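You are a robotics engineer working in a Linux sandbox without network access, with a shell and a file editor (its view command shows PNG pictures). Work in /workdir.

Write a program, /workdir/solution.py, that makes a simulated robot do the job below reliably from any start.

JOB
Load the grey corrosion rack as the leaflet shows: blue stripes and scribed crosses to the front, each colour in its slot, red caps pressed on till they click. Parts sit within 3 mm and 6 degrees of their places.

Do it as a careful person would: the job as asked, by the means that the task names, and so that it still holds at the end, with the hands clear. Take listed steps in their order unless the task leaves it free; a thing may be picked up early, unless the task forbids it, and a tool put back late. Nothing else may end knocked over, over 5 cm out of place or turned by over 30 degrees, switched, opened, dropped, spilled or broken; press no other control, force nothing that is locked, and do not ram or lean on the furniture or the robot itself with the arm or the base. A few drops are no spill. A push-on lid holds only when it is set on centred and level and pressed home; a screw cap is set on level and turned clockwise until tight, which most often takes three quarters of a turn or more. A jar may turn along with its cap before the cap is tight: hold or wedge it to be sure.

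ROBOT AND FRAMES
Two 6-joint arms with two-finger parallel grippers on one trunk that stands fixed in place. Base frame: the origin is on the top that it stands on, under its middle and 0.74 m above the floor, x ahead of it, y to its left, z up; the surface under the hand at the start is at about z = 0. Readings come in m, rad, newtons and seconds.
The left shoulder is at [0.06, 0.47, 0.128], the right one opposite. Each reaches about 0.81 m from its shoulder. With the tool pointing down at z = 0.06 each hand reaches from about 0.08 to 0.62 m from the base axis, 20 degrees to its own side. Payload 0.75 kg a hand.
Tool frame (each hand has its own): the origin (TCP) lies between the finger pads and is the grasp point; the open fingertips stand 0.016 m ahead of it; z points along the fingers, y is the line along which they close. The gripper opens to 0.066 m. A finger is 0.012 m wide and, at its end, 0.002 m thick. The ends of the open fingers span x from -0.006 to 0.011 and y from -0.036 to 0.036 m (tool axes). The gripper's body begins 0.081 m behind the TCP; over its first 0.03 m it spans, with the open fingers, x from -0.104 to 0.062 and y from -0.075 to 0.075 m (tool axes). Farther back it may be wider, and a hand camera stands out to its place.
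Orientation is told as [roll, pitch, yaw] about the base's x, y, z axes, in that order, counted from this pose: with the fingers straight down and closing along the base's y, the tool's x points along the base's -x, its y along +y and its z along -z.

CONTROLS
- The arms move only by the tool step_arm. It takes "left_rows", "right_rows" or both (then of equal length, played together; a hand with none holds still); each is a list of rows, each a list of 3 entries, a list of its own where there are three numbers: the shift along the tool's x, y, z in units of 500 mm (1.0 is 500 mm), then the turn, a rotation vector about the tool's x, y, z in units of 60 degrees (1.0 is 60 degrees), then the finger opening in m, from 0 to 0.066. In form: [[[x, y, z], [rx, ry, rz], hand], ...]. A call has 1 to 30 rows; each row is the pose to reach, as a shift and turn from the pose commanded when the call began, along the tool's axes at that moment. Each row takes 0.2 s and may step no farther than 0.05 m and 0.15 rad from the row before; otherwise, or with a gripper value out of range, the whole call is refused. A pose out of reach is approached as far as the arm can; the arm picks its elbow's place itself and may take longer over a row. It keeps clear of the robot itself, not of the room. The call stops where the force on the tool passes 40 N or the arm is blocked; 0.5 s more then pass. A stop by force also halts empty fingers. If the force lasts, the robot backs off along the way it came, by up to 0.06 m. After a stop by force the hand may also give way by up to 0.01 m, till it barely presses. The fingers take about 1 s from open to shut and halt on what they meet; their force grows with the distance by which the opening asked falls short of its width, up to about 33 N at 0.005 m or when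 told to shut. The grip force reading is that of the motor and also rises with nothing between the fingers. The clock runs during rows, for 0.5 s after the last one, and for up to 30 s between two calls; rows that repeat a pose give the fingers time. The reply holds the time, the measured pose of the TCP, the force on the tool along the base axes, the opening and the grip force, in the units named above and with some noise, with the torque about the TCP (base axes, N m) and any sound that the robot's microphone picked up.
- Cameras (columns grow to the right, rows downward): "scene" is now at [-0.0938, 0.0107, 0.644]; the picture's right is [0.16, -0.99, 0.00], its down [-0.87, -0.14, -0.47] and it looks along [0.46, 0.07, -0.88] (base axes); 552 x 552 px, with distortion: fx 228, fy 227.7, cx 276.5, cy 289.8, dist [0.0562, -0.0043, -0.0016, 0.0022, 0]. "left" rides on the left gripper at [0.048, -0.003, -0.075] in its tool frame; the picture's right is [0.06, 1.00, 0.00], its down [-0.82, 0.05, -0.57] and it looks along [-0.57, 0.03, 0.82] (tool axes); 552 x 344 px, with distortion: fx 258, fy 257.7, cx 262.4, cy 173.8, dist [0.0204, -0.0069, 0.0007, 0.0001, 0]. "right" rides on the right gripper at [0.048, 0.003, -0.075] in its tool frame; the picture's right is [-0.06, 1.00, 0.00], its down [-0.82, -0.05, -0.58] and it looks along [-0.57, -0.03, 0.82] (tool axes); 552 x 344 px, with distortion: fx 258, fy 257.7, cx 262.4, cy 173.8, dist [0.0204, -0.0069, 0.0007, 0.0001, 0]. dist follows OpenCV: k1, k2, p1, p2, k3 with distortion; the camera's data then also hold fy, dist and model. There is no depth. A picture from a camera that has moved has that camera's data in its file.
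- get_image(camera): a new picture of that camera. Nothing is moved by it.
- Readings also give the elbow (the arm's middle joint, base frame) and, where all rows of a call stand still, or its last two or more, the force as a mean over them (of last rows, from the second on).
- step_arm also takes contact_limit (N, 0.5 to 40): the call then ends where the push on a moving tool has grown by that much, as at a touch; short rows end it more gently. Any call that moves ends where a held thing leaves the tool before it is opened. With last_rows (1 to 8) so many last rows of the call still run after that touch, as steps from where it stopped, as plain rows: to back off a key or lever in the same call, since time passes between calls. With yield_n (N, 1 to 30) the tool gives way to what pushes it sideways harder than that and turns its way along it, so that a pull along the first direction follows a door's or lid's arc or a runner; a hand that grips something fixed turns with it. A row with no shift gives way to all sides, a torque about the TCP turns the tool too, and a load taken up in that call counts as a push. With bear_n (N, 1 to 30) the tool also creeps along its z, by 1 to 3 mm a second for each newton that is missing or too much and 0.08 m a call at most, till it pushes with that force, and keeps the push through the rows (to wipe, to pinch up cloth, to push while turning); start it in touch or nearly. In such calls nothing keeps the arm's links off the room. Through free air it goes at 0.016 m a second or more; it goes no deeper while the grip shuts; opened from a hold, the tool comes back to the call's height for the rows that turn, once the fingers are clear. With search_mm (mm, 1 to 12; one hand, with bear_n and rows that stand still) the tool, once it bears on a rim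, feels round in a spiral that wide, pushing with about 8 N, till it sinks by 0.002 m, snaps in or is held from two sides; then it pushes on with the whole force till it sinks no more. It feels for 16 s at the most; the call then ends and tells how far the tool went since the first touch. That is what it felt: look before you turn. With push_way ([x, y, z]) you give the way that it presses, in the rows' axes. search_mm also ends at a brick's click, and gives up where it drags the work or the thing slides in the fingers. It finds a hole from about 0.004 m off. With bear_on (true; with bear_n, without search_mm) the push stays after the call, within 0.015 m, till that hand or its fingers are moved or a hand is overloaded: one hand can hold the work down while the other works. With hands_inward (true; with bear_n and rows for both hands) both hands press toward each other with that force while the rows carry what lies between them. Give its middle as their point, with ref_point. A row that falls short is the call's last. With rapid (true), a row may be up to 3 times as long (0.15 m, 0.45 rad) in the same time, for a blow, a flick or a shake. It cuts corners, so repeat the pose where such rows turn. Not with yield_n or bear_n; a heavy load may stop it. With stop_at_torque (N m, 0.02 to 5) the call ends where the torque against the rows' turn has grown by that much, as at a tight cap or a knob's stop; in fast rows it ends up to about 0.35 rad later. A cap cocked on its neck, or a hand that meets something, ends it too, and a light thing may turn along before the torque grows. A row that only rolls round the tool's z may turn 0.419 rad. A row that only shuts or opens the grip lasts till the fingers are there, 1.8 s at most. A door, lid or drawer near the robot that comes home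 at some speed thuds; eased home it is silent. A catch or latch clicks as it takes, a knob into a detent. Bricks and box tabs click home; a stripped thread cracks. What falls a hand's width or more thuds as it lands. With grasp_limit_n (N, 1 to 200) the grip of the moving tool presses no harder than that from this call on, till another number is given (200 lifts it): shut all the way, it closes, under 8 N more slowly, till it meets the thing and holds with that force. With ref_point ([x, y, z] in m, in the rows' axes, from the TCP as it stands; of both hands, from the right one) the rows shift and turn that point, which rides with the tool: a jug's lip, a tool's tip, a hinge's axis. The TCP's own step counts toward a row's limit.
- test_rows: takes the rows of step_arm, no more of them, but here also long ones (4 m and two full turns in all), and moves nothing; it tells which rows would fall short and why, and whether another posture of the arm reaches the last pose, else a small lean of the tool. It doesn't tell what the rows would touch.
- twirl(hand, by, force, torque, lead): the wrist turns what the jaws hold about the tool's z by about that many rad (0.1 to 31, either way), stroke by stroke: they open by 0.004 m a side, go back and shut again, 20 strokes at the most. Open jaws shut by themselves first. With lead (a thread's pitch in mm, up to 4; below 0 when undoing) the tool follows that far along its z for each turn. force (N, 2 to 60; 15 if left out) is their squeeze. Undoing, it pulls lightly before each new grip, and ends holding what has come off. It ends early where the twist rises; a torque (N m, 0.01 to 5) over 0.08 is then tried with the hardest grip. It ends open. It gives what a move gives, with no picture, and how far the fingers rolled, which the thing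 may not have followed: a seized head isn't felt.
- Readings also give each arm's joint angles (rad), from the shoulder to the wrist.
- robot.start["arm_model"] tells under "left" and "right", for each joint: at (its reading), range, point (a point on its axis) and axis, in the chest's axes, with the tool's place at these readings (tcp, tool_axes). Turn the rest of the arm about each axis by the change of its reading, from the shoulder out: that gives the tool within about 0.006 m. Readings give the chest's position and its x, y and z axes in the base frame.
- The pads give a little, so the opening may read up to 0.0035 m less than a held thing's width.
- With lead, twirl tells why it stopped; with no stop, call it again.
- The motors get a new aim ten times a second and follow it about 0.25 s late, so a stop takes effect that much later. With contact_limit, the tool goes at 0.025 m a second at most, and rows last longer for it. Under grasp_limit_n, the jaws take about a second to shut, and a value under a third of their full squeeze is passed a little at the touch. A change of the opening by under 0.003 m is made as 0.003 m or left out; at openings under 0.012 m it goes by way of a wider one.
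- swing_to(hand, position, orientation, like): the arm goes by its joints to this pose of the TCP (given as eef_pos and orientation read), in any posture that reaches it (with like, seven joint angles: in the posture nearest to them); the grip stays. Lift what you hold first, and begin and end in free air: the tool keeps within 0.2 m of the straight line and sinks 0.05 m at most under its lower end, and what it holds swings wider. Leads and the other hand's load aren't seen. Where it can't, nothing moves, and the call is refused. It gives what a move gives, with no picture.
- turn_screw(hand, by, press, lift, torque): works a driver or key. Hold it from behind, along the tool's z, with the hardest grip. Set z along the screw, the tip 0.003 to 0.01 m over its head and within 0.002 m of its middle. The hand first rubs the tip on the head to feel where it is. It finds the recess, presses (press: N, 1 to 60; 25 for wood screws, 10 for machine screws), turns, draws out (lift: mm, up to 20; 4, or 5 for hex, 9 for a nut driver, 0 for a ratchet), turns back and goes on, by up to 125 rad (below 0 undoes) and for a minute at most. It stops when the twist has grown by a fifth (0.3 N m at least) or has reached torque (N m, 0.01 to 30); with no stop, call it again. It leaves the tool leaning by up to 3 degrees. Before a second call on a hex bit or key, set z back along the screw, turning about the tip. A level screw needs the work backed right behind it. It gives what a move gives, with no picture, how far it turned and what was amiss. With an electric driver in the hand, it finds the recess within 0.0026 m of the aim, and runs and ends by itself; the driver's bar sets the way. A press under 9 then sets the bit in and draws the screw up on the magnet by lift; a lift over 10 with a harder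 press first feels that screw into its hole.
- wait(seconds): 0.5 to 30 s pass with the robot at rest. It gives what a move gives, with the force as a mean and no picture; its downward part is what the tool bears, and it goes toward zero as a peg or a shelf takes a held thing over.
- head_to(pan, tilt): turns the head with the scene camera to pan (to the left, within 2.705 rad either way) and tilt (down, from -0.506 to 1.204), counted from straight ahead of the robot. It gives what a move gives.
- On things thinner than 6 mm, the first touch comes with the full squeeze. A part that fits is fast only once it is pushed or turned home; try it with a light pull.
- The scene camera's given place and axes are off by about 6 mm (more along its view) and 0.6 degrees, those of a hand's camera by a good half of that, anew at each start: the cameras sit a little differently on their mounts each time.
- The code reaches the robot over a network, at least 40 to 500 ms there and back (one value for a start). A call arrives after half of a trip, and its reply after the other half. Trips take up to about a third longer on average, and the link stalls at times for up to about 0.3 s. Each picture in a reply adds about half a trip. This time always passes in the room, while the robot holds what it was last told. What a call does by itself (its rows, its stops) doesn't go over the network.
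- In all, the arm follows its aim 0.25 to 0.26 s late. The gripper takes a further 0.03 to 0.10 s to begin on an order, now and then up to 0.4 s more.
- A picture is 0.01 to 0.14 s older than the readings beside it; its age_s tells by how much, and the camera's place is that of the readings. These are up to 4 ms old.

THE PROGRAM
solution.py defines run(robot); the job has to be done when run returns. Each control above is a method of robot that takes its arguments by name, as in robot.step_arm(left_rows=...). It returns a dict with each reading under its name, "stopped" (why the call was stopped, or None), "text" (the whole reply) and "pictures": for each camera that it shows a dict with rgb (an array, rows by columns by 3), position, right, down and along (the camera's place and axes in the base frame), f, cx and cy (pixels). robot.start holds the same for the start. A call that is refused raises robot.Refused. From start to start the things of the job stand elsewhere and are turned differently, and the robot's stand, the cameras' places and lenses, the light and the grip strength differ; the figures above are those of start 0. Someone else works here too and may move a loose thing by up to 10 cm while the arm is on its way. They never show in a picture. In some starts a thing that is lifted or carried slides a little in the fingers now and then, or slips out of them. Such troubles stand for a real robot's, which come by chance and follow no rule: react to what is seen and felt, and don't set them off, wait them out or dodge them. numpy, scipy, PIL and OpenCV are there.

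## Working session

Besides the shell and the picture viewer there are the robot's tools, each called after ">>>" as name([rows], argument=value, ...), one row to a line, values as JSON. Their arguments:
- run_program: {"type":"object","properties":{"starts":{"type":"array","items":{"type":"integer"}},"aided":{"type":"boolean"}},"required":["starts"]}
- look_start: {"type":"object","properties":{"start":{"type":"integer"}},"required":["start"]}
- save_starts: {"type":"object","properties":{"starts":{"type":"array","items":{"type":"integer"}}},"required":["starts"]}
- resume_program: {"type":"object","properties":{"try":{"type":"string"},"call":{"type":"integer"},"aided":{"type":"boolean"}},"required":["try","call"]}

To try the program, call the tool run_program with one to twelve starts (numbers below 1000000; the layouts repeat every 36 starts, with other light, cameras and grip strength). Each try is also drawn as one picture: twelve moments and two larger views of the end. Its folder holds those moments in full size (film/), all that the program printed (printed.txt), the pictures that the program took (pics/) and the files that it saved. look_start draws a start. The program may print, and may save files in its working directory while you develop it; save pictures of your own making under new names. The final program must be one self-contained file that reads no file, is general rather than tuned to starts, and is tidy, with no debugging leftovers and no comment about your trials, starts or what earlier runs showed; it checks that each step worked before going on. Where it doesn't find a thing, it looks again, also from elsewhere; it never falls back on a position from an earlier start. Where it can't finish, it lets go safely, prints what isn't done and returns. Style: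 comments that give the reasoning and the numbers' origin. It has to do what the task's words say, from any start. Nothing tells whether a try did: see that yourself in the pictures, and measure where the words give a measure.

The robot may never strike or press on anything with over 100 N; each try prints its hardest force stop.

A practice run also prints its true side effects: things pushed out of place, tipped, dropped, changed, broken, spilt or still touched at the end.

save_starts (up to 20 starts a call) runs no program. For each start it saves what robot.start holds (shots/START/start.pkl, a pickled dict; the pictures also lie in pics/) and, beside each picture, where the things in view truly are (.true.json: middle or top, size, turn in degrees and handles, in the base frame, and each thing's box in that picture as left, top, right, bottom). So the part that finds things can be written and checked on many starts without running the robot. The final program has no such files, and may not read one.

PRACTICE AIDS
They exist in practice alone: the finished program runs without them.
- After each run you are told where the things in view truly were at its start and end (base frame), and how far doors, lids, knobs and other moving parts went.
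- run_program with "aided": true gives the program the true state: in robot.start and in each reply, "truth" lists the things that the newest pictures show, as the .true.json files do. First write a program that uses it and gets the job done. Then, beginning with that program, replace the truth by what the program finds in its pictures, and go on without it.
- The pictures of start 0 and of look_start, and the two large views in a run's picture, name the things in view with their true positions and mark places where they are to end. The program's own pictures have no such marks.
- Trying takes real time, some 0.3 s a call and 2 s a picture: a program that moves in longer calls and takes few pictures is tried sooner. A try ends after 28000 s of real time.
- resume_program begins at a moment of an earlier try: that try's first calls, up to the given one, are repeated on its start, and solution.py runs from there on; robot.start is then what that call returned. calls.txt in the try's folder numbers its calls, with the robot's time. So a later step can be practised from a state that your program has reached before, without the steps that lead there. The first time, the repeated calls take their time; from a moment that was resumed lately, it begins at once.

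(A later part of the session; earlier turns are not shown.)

>>> run_program(starts=[42,46,50,51,52,53,54,55])

```text
start 42: the program ran to its end; ended at 1265 s after 670 calls; force stops 0; side effects: none; picture: runs/037_start42/film.png
truly, at the start (base frame, m): slotted bar middle [0.423, 0.413, 0.011], turned 90.0 degrees; slotted bar middle [0.506, 0.349, 0.011], turned -94.0 degrees; scribed panel middle [0.262, 0.411, 0.051], turned -64.0 degrees; scribed panel middle [0.204, 0.383, 0.051], turned -64.0 degrees; scribed panel middle [0.314, 0.303, 0.051], turned -64.0 degrees; scribed panel middle [0.256, 0.275, 0.051], turned -64.0 degrees; scribed panel middle [0.34, 0.249, 0.051], turned -64.0 degrees; scribed panel middle [0.283, 0.221, 0.051], turned -64.0 degrees; scribed panel middle [0.288, 0.357, 0.051], turned -64.0 degrees; scribed panel middle [0.23, 0.329, 0.051], turned -64.0 degrees; rod sample middle [0.28, -0.34, 0.057], turned -90.0 degrees; measuring tube middle [0.44, -0.267, 0.06], turned -90.0 degrees; fog funnel middle [0.348, -0.498, 0.036], turned 52.0 degrees; rod sample middle [0.28, -0.39, 0.057], turned -90.0 degrees; measuring tube middle [0.44, -0.363, 0.06], turned -90.0 degrees; fog funnel middle [0.152, -0.235, 0.036], turned -15.0 degrees
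truly, at the end (base frame, m): slotted bar middle [0.354, -0.005, 0.034], turned -90.0 degrees; slotted bar middle [0.288, -0.005, 0.034], turned -90.0 degrees; scribed panel middle [0.298, 0.085, 0.064], turned -90.0 degrees; scribed panel middle [0.297, 0.024, 0.064], turned -90.0 degrees; scribed panel middle [0.297, -0.036, 0.064], turned -90.0 degrees; scribed panel middle [0.297, -0.096, 0.064], turned -90.0 degrees; scribed panel middle [0.364, 0.084, 0.064], turned -90.0 degrees; scribed panel middle [0.364, 0.024, 0.064], turned -90.0 degrees; scribed panel middle [0.364, -0.035, 0.064], turned -90.0 degrees; scribed panel middle [0.364, -0.095, 0.064], turned -90.0 degrees; rod sample middle [0.43, 0.03, 0.07], turned -30.0 degrees; measuring tube middle [0.43, 0.107, 0.073], turned 30.0 degrees; fog funnel middle [0.43, -0.117, 0.12], turned 97.0 degrees; rod sample middle [0.43, -0.04, 0.07], turned -59.0 degrees; measuring tube middle [0.43, -0.117, 0.073], turned -59.0 degrees; fog funnel middle [0.43, 0.106, 0.121], turned 17.0 degrees
Trying again, as the funnel is not where it was. x1; The rack is loaded. x1

start 46: the program ran to its end; ended at 1398 s after 765 calls; force stops 0; side effects: none; picture: runs/037_start46/film.png
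truly, at the start (base frame, m): slotted bar middle [0.416, 0.419, 0.011], turned -91.0 degrees; slotted bar middle [0.488, 0.468, 0.011], turned -98.0 degrees; scribed panel middle [0.325, 0.507, 0.051], turned -113.0 degrees; scribed panel middle [0.266, 0.532, 0.051], turned -113.0 degrees; scribed panel middle [0.278, 0.397, 0.051], turned -113.0 degrees; scribed panel middle [0.219, 0.422, 0.051], turned -113.0 degrees; scribed panel middle [0.254, 0.342, 0.051], turned -113.0 degrees; scribed panel middle [0.195, 0.367, 0.051], turned -113.0 degrees; scribed panel middle [0.301, 0.452, 0.051], turned -113.0 degrees; scribed panel middle [0.242, 0.477, 0.051], turned -113.0 degrees; rod sample middle [0.288, -0.231, 0.057], turned -88.0 degrees; measuring tube middle [0.444, -0.151, 0.06], turned -88.0 degrees; fog funnel middle [0.125, -0.283, 0.036], turned 87.0 degrees; rod sample middle [0.29, -0.281, 0.057], turned -88.0 degrees; measuring tube middle [0.449, -0.247, 0.06], turned -88.0 degrees; fog funnel middle [0.554, -0.236, 0.036], turned 58.0 degrees
truly, at the end (base frame, m): slotted bar middle [0.354, 0.095, 0.034], turned -90.0 degrees; slotted bar middle [0.288, 0.095, 0.034], turned -90.0 degrees; scribed panel middle [0.297, 0.186, 0.064], turned -90.0 degrees; scribed panel middle [0.364, 0.004, 0.064], turned -90.0 degrees; scribed panel middle [0.297, 0.065, 0.064], turned -90.0 degrees; scribed panel middle [0.297, 0.005, 0.064], turned -90.0 degrees; scribed panel middle [0.364, 0.185, 0.064], turned -90.0 degrees; scribed panel middle [0.364, 0.124, 0.064], turned -90.0 degrees; scribed panel middle [0.364, 0.065, 0.064], turned -90.0 degrees; scribed panel middle [0.297, 0.125, 0.064], turned -90.0 degrees; rod sample middle [0.43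, 0.06, 0.07], turned -76.0 degrees; measuring tube middle [0.43, 0.207, 0.073], turned 161.0 degrees; fog funnel middle [0.43, -0.017, 0.12], turned -108.0 degrees; rod sample middle [0.43, 0.13, 0.07], turned -150.0 degrees; measuring tube middle [0.43, -0.017, 0.073], turned -78.0 degrees; fog funnel middle [0.43, 0.207, 0.121], turned 118.0 degrees
Trying again, as the cap lies otherwise than it seemed. x1; Trying again, as the tube lies otherwise than it seemed. x2; Trying again, as the funnel is not where it was. x2; Trying again, as the funnel lies otherwise than it seemed. x2; Trying again, as the right arm was stopped: stopped in row 20 (right h x1; The rack is loaded. x1

start 50: the program ran to its end; ended at 1022 s after 664 calls; force stops 0; side effects: none; picture: runs/037_start50/film.png
truly, at the start (base frame, m): slotted bar middle [0.175, 0.04, 0.011], turned 82.0 degrees; slotted bar middle [0.556, 0.273, 0.011], turned -164.0 degrees; scribed panel middle [0.326, 0.362, 0.051], turned -84.0 degrees; scribed panel middle [0.263, 0.355, 0.051], turned -84.0 degrees; scribed panel middle [0.339, 0.243, 0.051], turned -84.0 degrees; scribed panel middle [0.275, 0.236, 0.051], turned -84.0 degrees; scribed panel middle [0.345, 0.183, 0.051], turned -84.0 degrees; scribed panel middle [0.282, 0.176, 0.051], turned -84.0 degrees; scribed panel middle [0.333, 0.303, 0.051], turned -84.0 degrees; scribed panel middle [0.269, 0.296, 0.051], turned -84.0 degrees; rod sample middle [0.259, -0.378, 0.057], turned -89.0 degrees; measuring tube middle [0.418, -0.303, 0.06], turned -89.0 degrees; fog funnel middle [0.197, -0.177, 0.036], turned -26.0 degrees; rod sample middle [0.26, -0.428, 0.057], turned -89.0 degrees; measuring tube middle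 [0.42, -0.399, 0.06], turned -89.0 degrees; fog funnel middle [0.433, -0.543, 0.036], turned 58.0 degrees
truly, at the end (base frame, m): slotted bar middle [0.354, -0.055, 0.034], turned -90.0 degrees; slotted bar middle [0.288, -0.054, 0.034], turned -90.0 degrees; scribed panel middle [0.298, 0.036, 0.064], turned -90.0 degrees; scribed panel middle [0.363, -0.146, 0.064], turned -90.0 degrees; scribed panel middle [0.298, -0.085, 0.064], turned -90.0 degrees; scribed panel middle [0.298, -0.145, 0.064], turned -90.0 degrees; scribed panel middle [0.364, 0.034, 0.064], turned -90.0 degrees; scribed panel middle [0.363, -0.025, 0.064], turned -90.0 degrees; scribed panel middle [0.363, -0.086, 0.064], turned -90.0 degrees; scribed panel middle [0.298, -0.024, 0.064], turned -90.0 degrees; rod sample middle [0.43, -0.09, 0.07], turned -76.0 degrees; measuring tube middle [0.43, -0.167, 0.073], turned -74.0 degrees; fog funnel middle [0.43, 0.057, 0.121], turned 3.0 degrees; rod sample middle [0.43, -0.02, 0.07], turned -80.0 degrees; measuring tube middle [0.43, 0.057, 0.073], turned -44.0 degrees; fog funnel middle [0.43, -0.167, 0.121], turned 114.0 degrees
Trying again, as the rod has slid in the fingers. x1; The rack is loaded. x1

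start 51: the program ran to its end; ended at 1040 s after 641 calls; force stops 0; side effects: none; picture: runs/037_start51/film.png
truly, at the start (base frame, m): slotted bar middle [0.373, 0.397, 0.011], turned -88.0 degrees; slotted bar middle [0.436, 0.373, 0.011], turned -91.0 degrees; scribed panel middle [0.27, 0.465, 0.051], turned -80.0 degrees; scribed panel middle [0.207, 0.454, 0.051], turned -80.0 degrees; scribed panel middle [0.292, 0.347, 0.051], turned -80.0 degrees; scribed panel middle [0.229, 0.336, 0.051], turned -80.0 degrees; scribed panel middle [0.303, 0.288, 0.051], turned -80.0 degrees; scribed panel middle [0.24, 0.277, 0.051], turned -80.0 degrees; scribed panel middle [0.281, 0.406, 0.051], turned -80.0 degrees; scribed panel middle [0.218, 0.395, 0.051], turned -80.0 degrees; rod sample middle [0.253, -0.284, 0.057], turned -84.0 degrees; measuring tube middle [0.405, -0.195, 0.06], turned -84.0 degrees; fog funnel middle [0.296, -0.4, 0.036], turned -64.0 degrees; rod sample middle [0.259, -0.334, 0.057], turned -84.0 degrees; measuring tube middle [0.415, -0.29, 0.06], turned -84.0 degrees; fog funnel middle [0.14, -0.251, 0.036], turned 8.0 degrees
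truly, at the end (base frame, m): slotted bar middle [0.304, 0.045, 0.034], turned -90.0 degrees; slotted bar middle [0.238, 0.045, 0.034], turned -90.0 degrees; scribed panel middle [0.247, 0.135, 0.064], turned -90.0 degrees; scribed panel middle [0.247, 0.075, 0.064], turned -90.0 degrees; scribed panel middle [0.313, 0.136, 0.064], turned -90.0 degrees; scribed panel middle [0.247, -0.045, 0.064], turned -90.0 degrees; scribed panel middle [0.247, 0.015, 0.064], turned -90.0 degrees; scribed panel middle [0.313, 0.076, 0.064], turned -90.0 degrees; scribed panel middle [0.313, 0.015, 0.064], turned -90.0 degrees; scribed panel middle [0.313, -0.045, 0.064], turned -90.0 degrees; rod sample middle [0.38, 0.01, 0.07], turned -60.0 degrees; measuring tube middle [0.38, 0.157, 0.073], turned 15.0 degrees; fog funnel middle [0.38, 0.157, 0.121], turned 116.0 degrees; rod sample middle [0.38, 0.08, 0.07], turned -89.0 degrees; measuring tube middle [0.38, -0.067, 0.073], turned -63.0 degrees; fog funnel middle [0.38, -0.067, 0.12], turned -2.0 degrees
The rack is loaded. x1

start 52: the program ran to its end; ended at 1935 s after 863 calls; force stops 0; side effects: none; picture: runs/037_start52/film.png
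truly, at the start (base frame, m): slotted bar middle [0.393, 0.401, 0.011], turned 89.0 degrees; slotted bar middle [0.505, 0.372, 0.011], turned -98.0 degrees; scribed panel middle [0.312, 0.42, 0.051], turned -100.0 degrees; scribed panel middle [0.249, 0.43, 0.051], turned -100.0 degrees; scribed panel middle [0.292, 0.301, 0.051], turned -100.0 degrees; scribed panel middle [0.229, 0.312, 0.051], turned -100.0 degrees; scribed panel middle [0.282, 0.242, 0.051], turned -100.0 degrees; scribed panel middle [0.219, 0.253, 0.051], turned -100.0 degrees; scribed panel middle [0.302, 0.361, 0.051], turned -100.0 degrees; scribed panel middle [0.239, 0.371, 0.051], turned -100.0 degrees; rod sample middle [0.278, -0.368, 0.057], turned -92.0 degrees; measuring tube middle [0.441, -0.302, 0.06], turned -92.0 degrees; fog funnel middle [0.369, -0.425, 0.046], turned 64.0 degrees; rod sample middle [0.276, -0.418, 0.057], turned -92.0 degrees; measuring tube middle [0.437, -0.398, 0.06], turned -92.0 degrees; fog funnel middle [0.138, -0.046, 0.036], turned -2.0 degrees
truly, at the end (base frame, m): slotted bar middle [0.288, -0.005, 0.034], turned -90.0 degrees; slotted bar middle [0.354, -0.005, 0.034], turned -90.0 degrees; scribed panel middle [0.298, 0.085, 0.064], turned -90.0 degrees; scribed panel middle [0.363, -0.096, 0.064], turned -90.0 degrees; scribed panel middle [0.298, -0.036, 0.064], turned -90.0 degrees; scribed panel middle [0.298, -0.095, 0.064], turned -90.0 degrees; scribed panel middle [0.364, 0.084, 0.064], turned -90.0 degrees; scribed panel middle [0.363, 0.025, 0.064], turned -90.0 degrees; scribed panel middle [0.363, -0.036, 0.064], turned -90.0 degrees; scribed panel middle [0.179, 0.38, 0.001], turned -174.0 degrees; rod sample middle [0.43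, 0.03, 0.07], turned -15.0 degrees; measuring tube middle [0.43, 0.107, 0.073], turned 1.0 degrees; fog funnel middle [0.43, -0.117, 0.121], turned 103.0 degrees; rod sample middle [0.43, -0.04, 0.07], turned -59.0 degrees; measuring tube middle [0.43, -0.117, 0.073], turned -59.0 degrees; fog funnel middle [0.43, 0.107, 0.121], turned 15.0 degrees
Trying again, as the left arm was stopped: stopped in row 1 (left hand x1; Trying again, as the yellow panel lies otherwise than it seemed. x1; Trying again, as the left arm was stopped: stopped in row 4 (left hand x1; Trying again, as the red panel is not where it was. x5; Not done: panels of the front row. x1

start 53: the program ran to its end; ended at 1333 s after 745 calls; force stops 0; side effects: none; picture: runs/037_start53/film.png
truly, at the start (base frame, m): slotted bar middle [0.397, 0.246, 0.011], turned -92.0 degrees; slotted bar middle [0.495, 0.221, 0.011], turned -80.0 degrees; scribed panel middle [0.302, 0.302, 0.051], turned -111.0 degrees; scribed panel middle [0.242, 0.324, 0.051], turned -111.0 degrees; scribed panel middle [0.26, 0.189, 0.051], turned -111.0 degrees; scribed panel middle [0.2, 0.212, 0.051], turned -111.0 degrees; scribed panel middle [0.239, 0.133, 0.051], turned -111.0 degrees; scribed panel middle [0.179, 0.156, 0.051], turned -111.0 degrees; scribed panel middle [0.281, 0.245, 0.051], turned -111.0 degrees; scribed panel middle [0.221, 0.268, 0.051], turned -111.0 degrees; rod sample middle [0.28, -0.44, 0.057], turned -90.0 degrees; measuring tube middle [0.44, -0.367, 0.06], turned -90.0 degrees; fog funnel middle [0.547, -0.318, 0.036], turned 55.0 degrees; rod sample middle [0.28, -0.49, 0.057], turned -90.0 degrees; measuring tube middle [0.44, -0.463, 0.06],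 turned -90.0 degrees; fog funnel middle [0.235, -0.604, 0.036], turned 90.0 degrees
truly, at the end (base frame, m): slotted bar middle [0.288, -0.105, 0.034], turned -90.0 degrees; slotted bar middle [0.354, -0.106, 0.034], turned -90.0 degrees; scribed panel middle [0.363, -0.136, 0.064], turned -90.0 degrees; scribed panel middle [0.363, -0.196, 0.064], turned -90.0 degrees; scribed panel middle [0.297, -0.135, 0.064], turned -90.0 degrees; scribed panel middle [0.297, -0.195, 0.064], turned -90.0 degrees; scribed panel middle [0.363, -0.015, 0.064], turned -90.0 degrees; scribed panel middle [0.363, -0.076, 0.064], turned -90.0 degrees; scribed panel middle [0.297, -0.014, 0.064], turned -90.0 degrees; scribed panel middle [0.297, -0.074, 0.064], turned -90.0 degrees; rod sample middle [0.43, -0.14, 0.07], turned -43.0 degrees; measuring tube middle [0.43, 0.007, 0.073], turned -60.0 degrees; fog funnel middle [0.43, 0.007, 0.12], turned 86.0 degrees; rod sample middle [0.43, -0.07, 0.07], turned -44.0 degrees; measuring tube middle [0.43, -0.217, 0.073], turned -63.0 degrees; fog funnel middle [0.43, -0.217, 0.121], turned 166.0 degrees
Trying again, as the bar binds on a peg. x1; Trying again, as the bar is not where it was. x1; The rack is loaded. x1

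start 54: the program ran to its end; ended at 1265 s after 641 calls; force stops 0; side effects: none; picture: runs/037_start54/film.png
truly, at the start (base frame, m): slotted bar middle [0.442, 0.305, 0.011], turned -90.0 degrees; slotted bar middle [0.572, 0.341, 0.011], turned -75.0 degrees; scribed panel middle [0.367, 0.386, 0.051], turned -99.0 degrees; scribed panel middle [0.304, 0.396, 0.051], turned -99.0 degrees; scribed panel middle [0.349, 0.268, 0.051], turned -99.0 degrees; scribed panel middle [0.286, 0.277, 0.051], turned -99.0 degrees; scribed panel middle [0.34, 0.208, 0.051], turned -99.0 degrees; scribed panel middle [0.277, 0.218, 0.051], turned -99.0 degrees; scribed panel middle [0.358, 0.327, 0.051], turned -99.0 degrees; scribed panel middle [0.295, 0.337, 0.051], turned -99.0 degrees; rod sample middle [0.28, -0.34, 0.057], turned -90.0 degrees; measuring tube middle [0.44, -0.267, 0.06], turned -90.0 degrees; fog funnel middle [0.209, -0.267, 0.036], turned 84.0 degrees; rod sample middle [0.28, -0.39, 0.057], turned -90.0 degrees; measuring tube middle [0.44, -0.363, 0.06], turned -90.0 degrees; fog funnel middle [0.577, -0.46, 0.036], turned -139.0 degrees
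truly, at the end (base frame, m): slotted bar middle [0.288, -0.005, 0.034], turned -90.0 degrees; slotted bar middle [0.354, -0.005, 0.034], turned -90.0 degrees; scribed panel middle [0.297, 0.084, 0.064], turned -90.0 degrees; scribed panel middle [0.363, -0.096, 0.064], turned -90.0 degrees; scribed panel middle [0.297, -0.036, 0.064], turned -90.0 degrees; scribed panel middle [0.297, -0.096, 0.064], turned -90.0 degrees; scribed panel middle [0.364, 0.084, 0.064], turned -90.0 degrees; scribed panel middle [0.364, 0.025, 0.064], turned -90.0 degrees; scribed panel middle [0.364, -0.036, 0.064], turned -90.0 degrees; scribed panel middle [0.297, 0.024, 0.064], turned -90.0 degrees; rod sample middle [0.43, 0.03, 0.07], turned -30.0 degrees; measuring tube middle [0.43, 0.107, 0.073], turned -85.0 degrees; fog funnel middle [0.43, -0.117, 0.12], turned 63.0 degrees; rod sample middle [0.43, -0.04, 0.07], turned -60.0 degrees; measuring tube middle [0.43, -0.117, 0.073], turned -60.0 degrees; fog funnel middle [0.43, 0.107, 0.12], turned -175.0 degrees
The rack is loaded. x1

start 55: the program ran to its end; ended at 1174 s after 672 calls; force stops 0; side effects: none; picture: runs/037_start55/film.png
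truly, at the start (base frame, m): slotted bar middle [0.398, 0.341, 0.011], turned 89.0 degrees; slotted bar middle [0.57, 0.26, 0.011], turned -93.0 degrees; scribed panel middle [0.239, 0.39, 0.051], turned -64.0 degrees; scribed panel middle [0.181, 0.361, 0.051], turned -64.0 degrees; scribed panel middle [0.292, 0.283, 0.051], turned -64.0 degrees; scribed panel middle [0.235, 0.254, 0.051], turned -64.0 degrees; scribed panel middle [0.319, 0.229, 0.051], turned -64.0 degrees; scribed panel middle [0.262, 0.2, 0.051], turned -64.0 degrees; scribed panel middle [0.265, 0.336, 0.051], turned -64.0 degrees; scribed panel middle [0.208, 0.308, 0.051], turned -64.0 degrees; rod sample middle [0.27, -0.366, 0.057], turned -96.0 degrees; measuring tube middle [0.436, -0.309, 0.06], turned -96.0 degrees; fog funnel middle [0.189, -0.047, 0.036], turned -133.0 degrees; rod sample middle [0.265, -0.416, 0.057], turned -96.0 degrees; measuring tube middle [0.427, -0.405, 0.06], turned -96.0 degrees; fog funnel middle [0.219, -0.502, 0.036], turned 92.0 degrees
truly, at the end (base frame, m): slotted bar middle [0.288, -0.054, 0.034], turned -90.0 degrees; slotted bar middle [0.354, -0.055, 0.034], turned -90.0 degrees; scribed panel middle [0.297, 0.035, 0.064], turned -90.0 degrees; scribed panel middle [0.364, -0.145, 0.064], turned -90.0 degrees; scribed panel middle [0.297, -0.085, 0.064], turned -90.0 degrees; scribed panel middle [0.297, -0.144, 0.064], turned -90.0 degrees; scribed panel middle [0.364, 0.034, 0.064], turned -90.0 degrees; scribed panel middle [0.364, -0.026, 0.064], turned -90.0 degrees; scribed panel middle [0.364, -0.086, 0.064], turned -90.0 degrees; scribed panel middle [0.297, -0.024, 0.064], turned -90.0 degrees; rod sample middle [0.43, -0.09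, 0.07], turned -76.0 degrees; measuring tube middle [0.43, -0.167, 0.073], turned -75.0 degrees; fog funnel middle [0.43, 0.057, 0.12], turned -105.0 degrees; rod sample middle [0.43, -0.02, 0.07], turned -90.0 degrees; measuring tube middle [0.43, 0.057, 0.073], turned -45.0 degrees; fog funnel middle [0.43, -0.167, 0.121], turned 154.0 degrees
The rack is loaded. x1
```

```bash
cd /workdir; grep -n "PRINT\|MOVE.*red panel" runs/037_start52/trace.txt | cut -c1-200; echo; grep -n "PRINT" runs/037_start46/trace.txt runs/037_start53/trace.txt| cut -c1-200
```

```text
623: 398  834 PRINT Trying again, as the left arm was stopped: stopped in row 1 (left hand): the held thing left the tool; the commanded pose is now the measured one.
690: 450  957 MOVE left red panel [247. 430.  13.] -> [344. -96.  28.] cost 3.1 (g1.4 pick 0.1 put 1.6) slant 40 cam high open 28 depth 9 q [ 0.4 -0.2  2.5 -0.6  1.3 -0.6] [-0.9  0.7  1.  -0.6  0.9 -2
934: 594 1238 PRINT Trying again, as the yellow panel lies otherwise than it seemed.
988: 622 1286 MOVE left red panel [237. 375.  14.] -> [279.  25.  30.] cost 0.1 (g0.0 pick 0.1 put 0.1) slant 0 cam high open 28 depth 15 q [-0.5 -0.4  2.5  0.   1.   1.3] [-1.   0.7  1.  -0.2  1.6  0
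998: 632 1310 PRINT Trying again, as the left arm was stopped: stopped in row 4 (left hand): the held thing left the tool; the commanded pose is now the measured one.
1062: 699 1496 PRINT Trying again, as the red panel is not where it was.
1091: 727 1575 PRINT Trying again, as the red panel is not where it was.
1120: 755 1651 PRINT Trying again, as the red panel is not where it was.
1149: 783 1731 PRINT Trying again, as the red panel is not where it was.
1178: 811 1808 PRINT Trying again, as the red panel is not where it was.
1293: 863 1935 PRINT Not done: panels of the front row.

runs/037_start46/trace.txt:218: 145  265 PRINT Trying again, as the cap lies otherwise than it seemed.
runs/037_start46/trace.txt:362: 240  433 PRINT Trying again, as the tube lies otherwise than it seemed.
runs/037_start46/trace.txt:370: 244  439 PRINT Trying again, as the tube lies otherwise than it seemed.
runs/037_start46/trace.txt:489: 306  559 PRINT Trying again, as the funnel is not where it was.
runs/037_start46/trace.txt:509: 320  593 PRINT Trying again, as the funnel lies otherwise than it seemed.
runs/037_start46/trace.txt:517: 325  604 PRINT Trying again, as the funnel lies otherwise than it seemed.
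runs/037_start46/trace.txt:524: 331  618 PRINT Trying again, as the funnel is not where it was.
runs/037_start46/trace.txt:549: 351  664 PRINT Trying again, as the right arm was stopped: stopped in row 20 (right hand): the held thing left the tool; the commanded pose is now the measured one.
runs/037_start46/trace.txt:1288: 765 1397 PRINT The rack is loaded.
runs/037_start53/trace.txt:589: 356  585 PRINT Trying again, as the bar binds on a peg.
runs/037_start53/trace.txt:656: 407  710 PRINT Trying again, as the bar is not where it was.
runs/037_start53/trace.txt:1229: 745 1333 PRINT The rack is loaded.
```

```bash
cd /workdir; sed -n '988,1125p' runs/037_start52/trace.txt | grep -v "  fit" | cut -c1-150 | tr -s ' '; sed -n '1178,1293p' runs/037_start52/trace.txt | grep -v "  fit" | cut -c1-150 | tr -s ' ' | tail -40
```

```text
 622 1286 MOVE left red panel [237. 375. 14.] -> [279. 25. 30.] cost 0.1 (g0.0 pick 0.1 put 0.1) slant 0 cam high open 28 depth 15 q [-0.5 -0.4 2.
 624 1293 fingers 28 -> 28.0
 627 1299 look_again red panel -> True cpu 0.2
 628 1301 line [-1.1 -0.3 -0.5] 3mrad gap 28.0 ~
 629 1304 line [-0.4 0.6 -1.1] 7mrad gap 28.0 
 630 1305 fingers 0 -> 1.0
 631 1308 line [-0.4 0.3 1.2] 6mrad gap 1.0 ~
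 632 1310 !! step_arm stopped in row 4 (left hand): the held thing left the tool; the commanded pose is now the measured one None
 632 1310 PRINT Trying again, as the left arm was stopped: stopped in row 4 (left hand): the held thing left the tool; the commanded pose is now the m
 632 1310 RECOVER
 635 1314 fingers 0 -> 0.0
 639 1325 recognise red panel 1.73 [178.1 340.3 1. ] [-0.1 1. -0. ]
 641 1332 fingers 66 -> 66.1
 649 1346 recognise red panel 1.93 [179.4 342.4 1.2] [-0.1 1. -0. ]
 649 1346 recognise red panel 1.77 [179.3 343.6 1.1] [-0.1 1. 0. ]
 649 1346 recognise red panel 1.95 [179.2 343.1 1. ] [-0.1 1. -0. ]
 649 1346 make_out red panel 0.86 [175.5 380.6 1.3] [-0.1, 1.0, 0.0] cpu 8.4
 649 1346 look_round red panel -> 0.86 cpu 9.4
 649 1346 track_down red panel -> True cpu 10.0
 649 1346 relocate -> None cpu 10.5
 649 1346 choose cpu 1.2 
 650 1362 fingers 0 -> 0.0
 652 1367 line [-1.7 -0.5 -0.4] 9mrad gap 0.0 ~
 653 1369 line [-1.6 -0.1 -0.3] 3mrad gap 0.0 
 654 1371 line [ 0. -0.7 -0.3] 5mrad gap 0.0 
 655 1378 line [ 0.6 -0.9 -0.2] 5mrad gap 0.0 
 656 1380 line [0.6 0.9 0.2] 6mrad gap 0.0 ~
 656 1380 shove red panel -> None cpu 0.2
 658 1385 fingers 66 -> 66.1
 660 1387 recognise red panel 0.67 [183.4 315.6 1. ] [-0.1 1. -0. ]
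 663 1393 recognise red panel 1.57 [173.5 418.6 1.1] [ 0.1 -1. -0. ]
 663 1393 inspect red panel -> True cpu 2.6
 663 1393 choose cpu 3.6 
 664 1400 fingers 0 -> 0.0
 666 1405 line [-1.2 0.9 -0.9] 2mrad gap 0.0 ~
 667 1407 line [-1.3 0.4 -0.9] 4mrad gap 0.0 
 668 1414 line [-0.4 -1.2 -0.1] 2mrad gap 0.0 
 669 1417 line [-0.2 -0.6 0. ] 6mrad gap 0.0 ~
 669 1417 shove red panel -> None cpu 0.3
 671 1421 fingers 66 -> 66.1
 673 1423 recognise red panel 0.69 [183.1 317. 1. ] [-0.1 1. 0. ]
 673 1423 inspect red panel -> True cpu 1.2
 673 1423 choose cpu 2.3 
 674 1430 fingers 0 -> 0.0
 676 1434 line [-1.6 -0.1 1.8] 5mrad gap 0.0 ~
 677 1436 line [ 0.3 -0.2 0.4] 5mrad gap 0.0 
 678 1443 line [ 0.3 0.1 -0.7] 4mrad gap 0.0 
 679 1446 line [ 0.9 -0.9 0.7] 7mrad gap 0.0 ~
 679 1446 shove red panel -> None cpu 0.2
 681 1450 fingers 66 -> 66.1
 683 1452 recognise red panel 0.66 [183.1 314.7 1. ] [-0.1 1. 0. ]
 683 1452 inspect red panel -> True cpu 1.2
 683 1452 choose cpu 2.3 
 684 1460 fingers 0 -> 0.0
 686 1464 line [-0.5 -0.3 -0.6] 4mrad gap 0.0 ~
 687 1466 line [-0.9 0.3 -0.6] 3mrad gap 0.0 
 688 1472 line [ 2. -1.6 0.6] 7mrad gap 0.0 
 689 1475 line [0.4 0.5 0.5] 6mrad gap 0.0 ~
 689 1475 shove red panel -> None cpu 0.2
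 691 1480 fingers 66 -> 66.1
 693 1482 recognise red panel 0.38 [183.8 291.2 1. ] [-0.1 1. 0. ]
 696 1488 recognise red panel 0.42 [185. 309.6 1. ] [-0.1 1. 0. ]
 699 1496 recognise red panel 0.30 [161.8 322.1 1. ] [-0.1 -1. -0. ]
 699 1496 inspect red panel -> False cpu 3.5
 699 1496 choose cpu 3.7 the red panel is not where it was
 699 1496 PRINT Trying again, as the red panel is not where it was.
 699 1496 RECOVER
 702 1504 recognise red panel 1.72 [178.3 340.2 1. ] [-0.1 1. -0. ]
 711 1522 recognise red panel 1.94 [179.5 342.2 1.2] [-0.1 1. -0. ]
 711 1522 recognise red panel 1.78 [171.8 417.9 1.1] [ 0.1 -1. -0. ]
 711 1522 recognise red panel 1.94 [179.2 342.8 1. ] [-0.1 1. -0. ]
 711 1522 make_out red panel 0.93 [175.6 380.3 1.4] [-0.1, 1.0, 0.0] cpu 8.6
 711 1522 look_round red panel -> 0.93 cpu 9.6
 711 1522 track_down red panel -> True cpu 10.1
 711 1522 relocate -> None cpu 10.5
 711 1522 choose cpu 1.2 
 712 1538 fingers 0 -> 0.0
 714 1543 line [-0.4 -0.5 0.4] 3mrad gap 0.0 ~
 715 1545 line [-0.4 -0.2 -0.3] 3mrad gap 0.0 
 716 1552 line [ 1.5 0.3 -0.2] 2mrad gap 0.0 
 717 1555 line [ 0.4 1. -0.2] 5mrad gap 0.0 ~
 717 1555 shove red panel -> None cpu 0.2
 719 1559 fingers 66 -> 66.1
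 721 1561 recognise red panel 0.56 [184.6 302.6 1. ] [-0.1 1. 0. ]
 724 1567 recognise red panel 0.52 [184.5 314.6 1. ] [-0.1 1. 0. ]
 727 1575 recognise red panel 0.76 [127.2 362.8 1. ] [ 1. 0.1 -0. ]
 727 1575 inspect red panel -> False cpu 3.6
 727 1575 choose cpu 3.7 the red panel is not where it was
 727 1575 PRINT Trying again, as the red panel is not where it was.
 727 1575 RECOVER
 730 1582 recognise red panel 1.72 [178.3 340.2 1. ] [-0.1 1. -0. ]
 739 1600 recognise red panel 1.93 [179.3 342.1 1.2] [-0.1 1. -0. ]
 739 1600 recognise red panel 1.79 [171.8 417.9 1.1] [ 0.1 -1. -0. ]
 739 1600 recognise red panel 1.96 [179.2 342.7 1. ] [-0.1 1. -0. ]
 739 1600 make_out red panel 0.90 [175.5 380.3 1.3] [0.1, -0.99, -0.0] cpu 7.3
 739 1600 look_round red panel -> 0.90 cpu 8.2
 739 1600 track_down red panel -> True cpu 8.8
 739 1600 relocate -> None cpu 9.2
 739 1600 choose cpu 0.9 
 740 1614 fingers 0 -> 0.0
 742 1620 line [ 1.5 -0. 1.8] 5mrad gap 0.0 ~
 743 1622 line [0.7 0.6 0.7] 2mrad gap 0.0 
 744 1629 line [ 0.4 -0.8 0.3] 6mrad gap 0.0 
 745 1631 line [ 1.2 0. -0. ] 7mrad gap 0.0 ~
 745 1631 shove red panel -> None cpu 0.2
 747 1636 fingers 66 -> 66.1
 749 1638 recognise red panel 0.53 [184.1 302.2 1. ] [-0.1 1. 0. ]
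 752 1644 recognise red panel 0.52 [184.6 312.9 1. ] [-0.1 1. 0. ]
 755 1651 recognise red panel 0.77 [127.1 362.8 1. ] [ 1. 0.1 -0. ]
 755 1651 inspect red panel -> False cpu 3.8
 755 1651 choose cpu 4.0 the red panel is not where it was
 755 1651 PRINT Trying again, as the red panel is not where it was.
 755 1651 RECOVER
 830 1859 line [0.5 0.3 0.7] 4mrad gap 28.0 
 831 1860 fingers 0 -> 1.0
 832 1863 line [-0.6 0.8 0.2] 4mrad gap 1.0 ~
 836 1868 measure_held -> False cpu 1.0
 837 1873 line [-0.9 -0.6 -0.5] 5mrad gap 1.0 
 838 1875 line [-0.2 -0.2 -0.1] 4mrad gap 1.0 
 839 1877 line [ 0.3 -0.6 0.5] 7mrad gap 1.0 
 840 1879 line [0.3 1.5 1.4] 6mrad gap 1.0 
 841 1882 line [ 0.4 -1.4 1.8] 5mrad gap 1.0 
 844 1883 measure_held -> False cpu 0.8
 846 1888 fingers 28 -> 28.0
 847 1891 line [0.8 0.6 1.2] 6mrad gap 28.0 ~
 850 1892 sits black panel 0.70 askew False cross [nan, 1.6]
 850 1892 verify black panel -> None cpu 0.1
 854 1911 fingers 66 -> 66.1
 858 1918 sits cap 0.80 askew False
 858 1918 verify cap -> None cpu 0.1
 858 1918 sits cap 0.83 askew False
 858 1918 verify cap -> None cpu 0.1
 858 1918 sits funnel 0.57 askew True
 861 1924 sits funnel 0.72 askew False
 861 1924 verify funnel -> None cpu 0.4
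 861 1924 sits funnel 0.73 askew False
 861 1924 verify funnel -> None cpu 0.1
 861 1924 sits red panel 0.82 askew False cross [1.25, 2.22]
 861 1924 verify red panel -> None cpu 0.1
 861 1924 sits black panel 0.73 askew False cross [1.87, 2.14]
 861 1924 verify black panel -> None cpu 0.1
 861 1924 sits green panel 0.75 askew False cross [0.71, 0.79]
 861 1924 verify green panel -> None cpu 0.1
 861 1924 sits yellow panel 0.77 askew False cross [2.08, 1.3]
 861 1924 verify yellow panel -> None cpu 0.1
 861 1924 sits green panel 0.75 askew False cross [0.62, 0.92]
 861 1924 verify green panel -> None cpu 0.1
 861 1924 sits yellow panel 0.70 askew False cross [1.75, 2.05]
 861 1924 verify yellow panel -> None cpu 0.1
 861 1924 sits black panel 0.72 askew False cross [1.76, 1.48]
 861 1924 verify black panel -> None cpu 0.1
 861 1924 review -> None cpu 2.7
 863 1935 PRINT Not done: panels of the front row.
```

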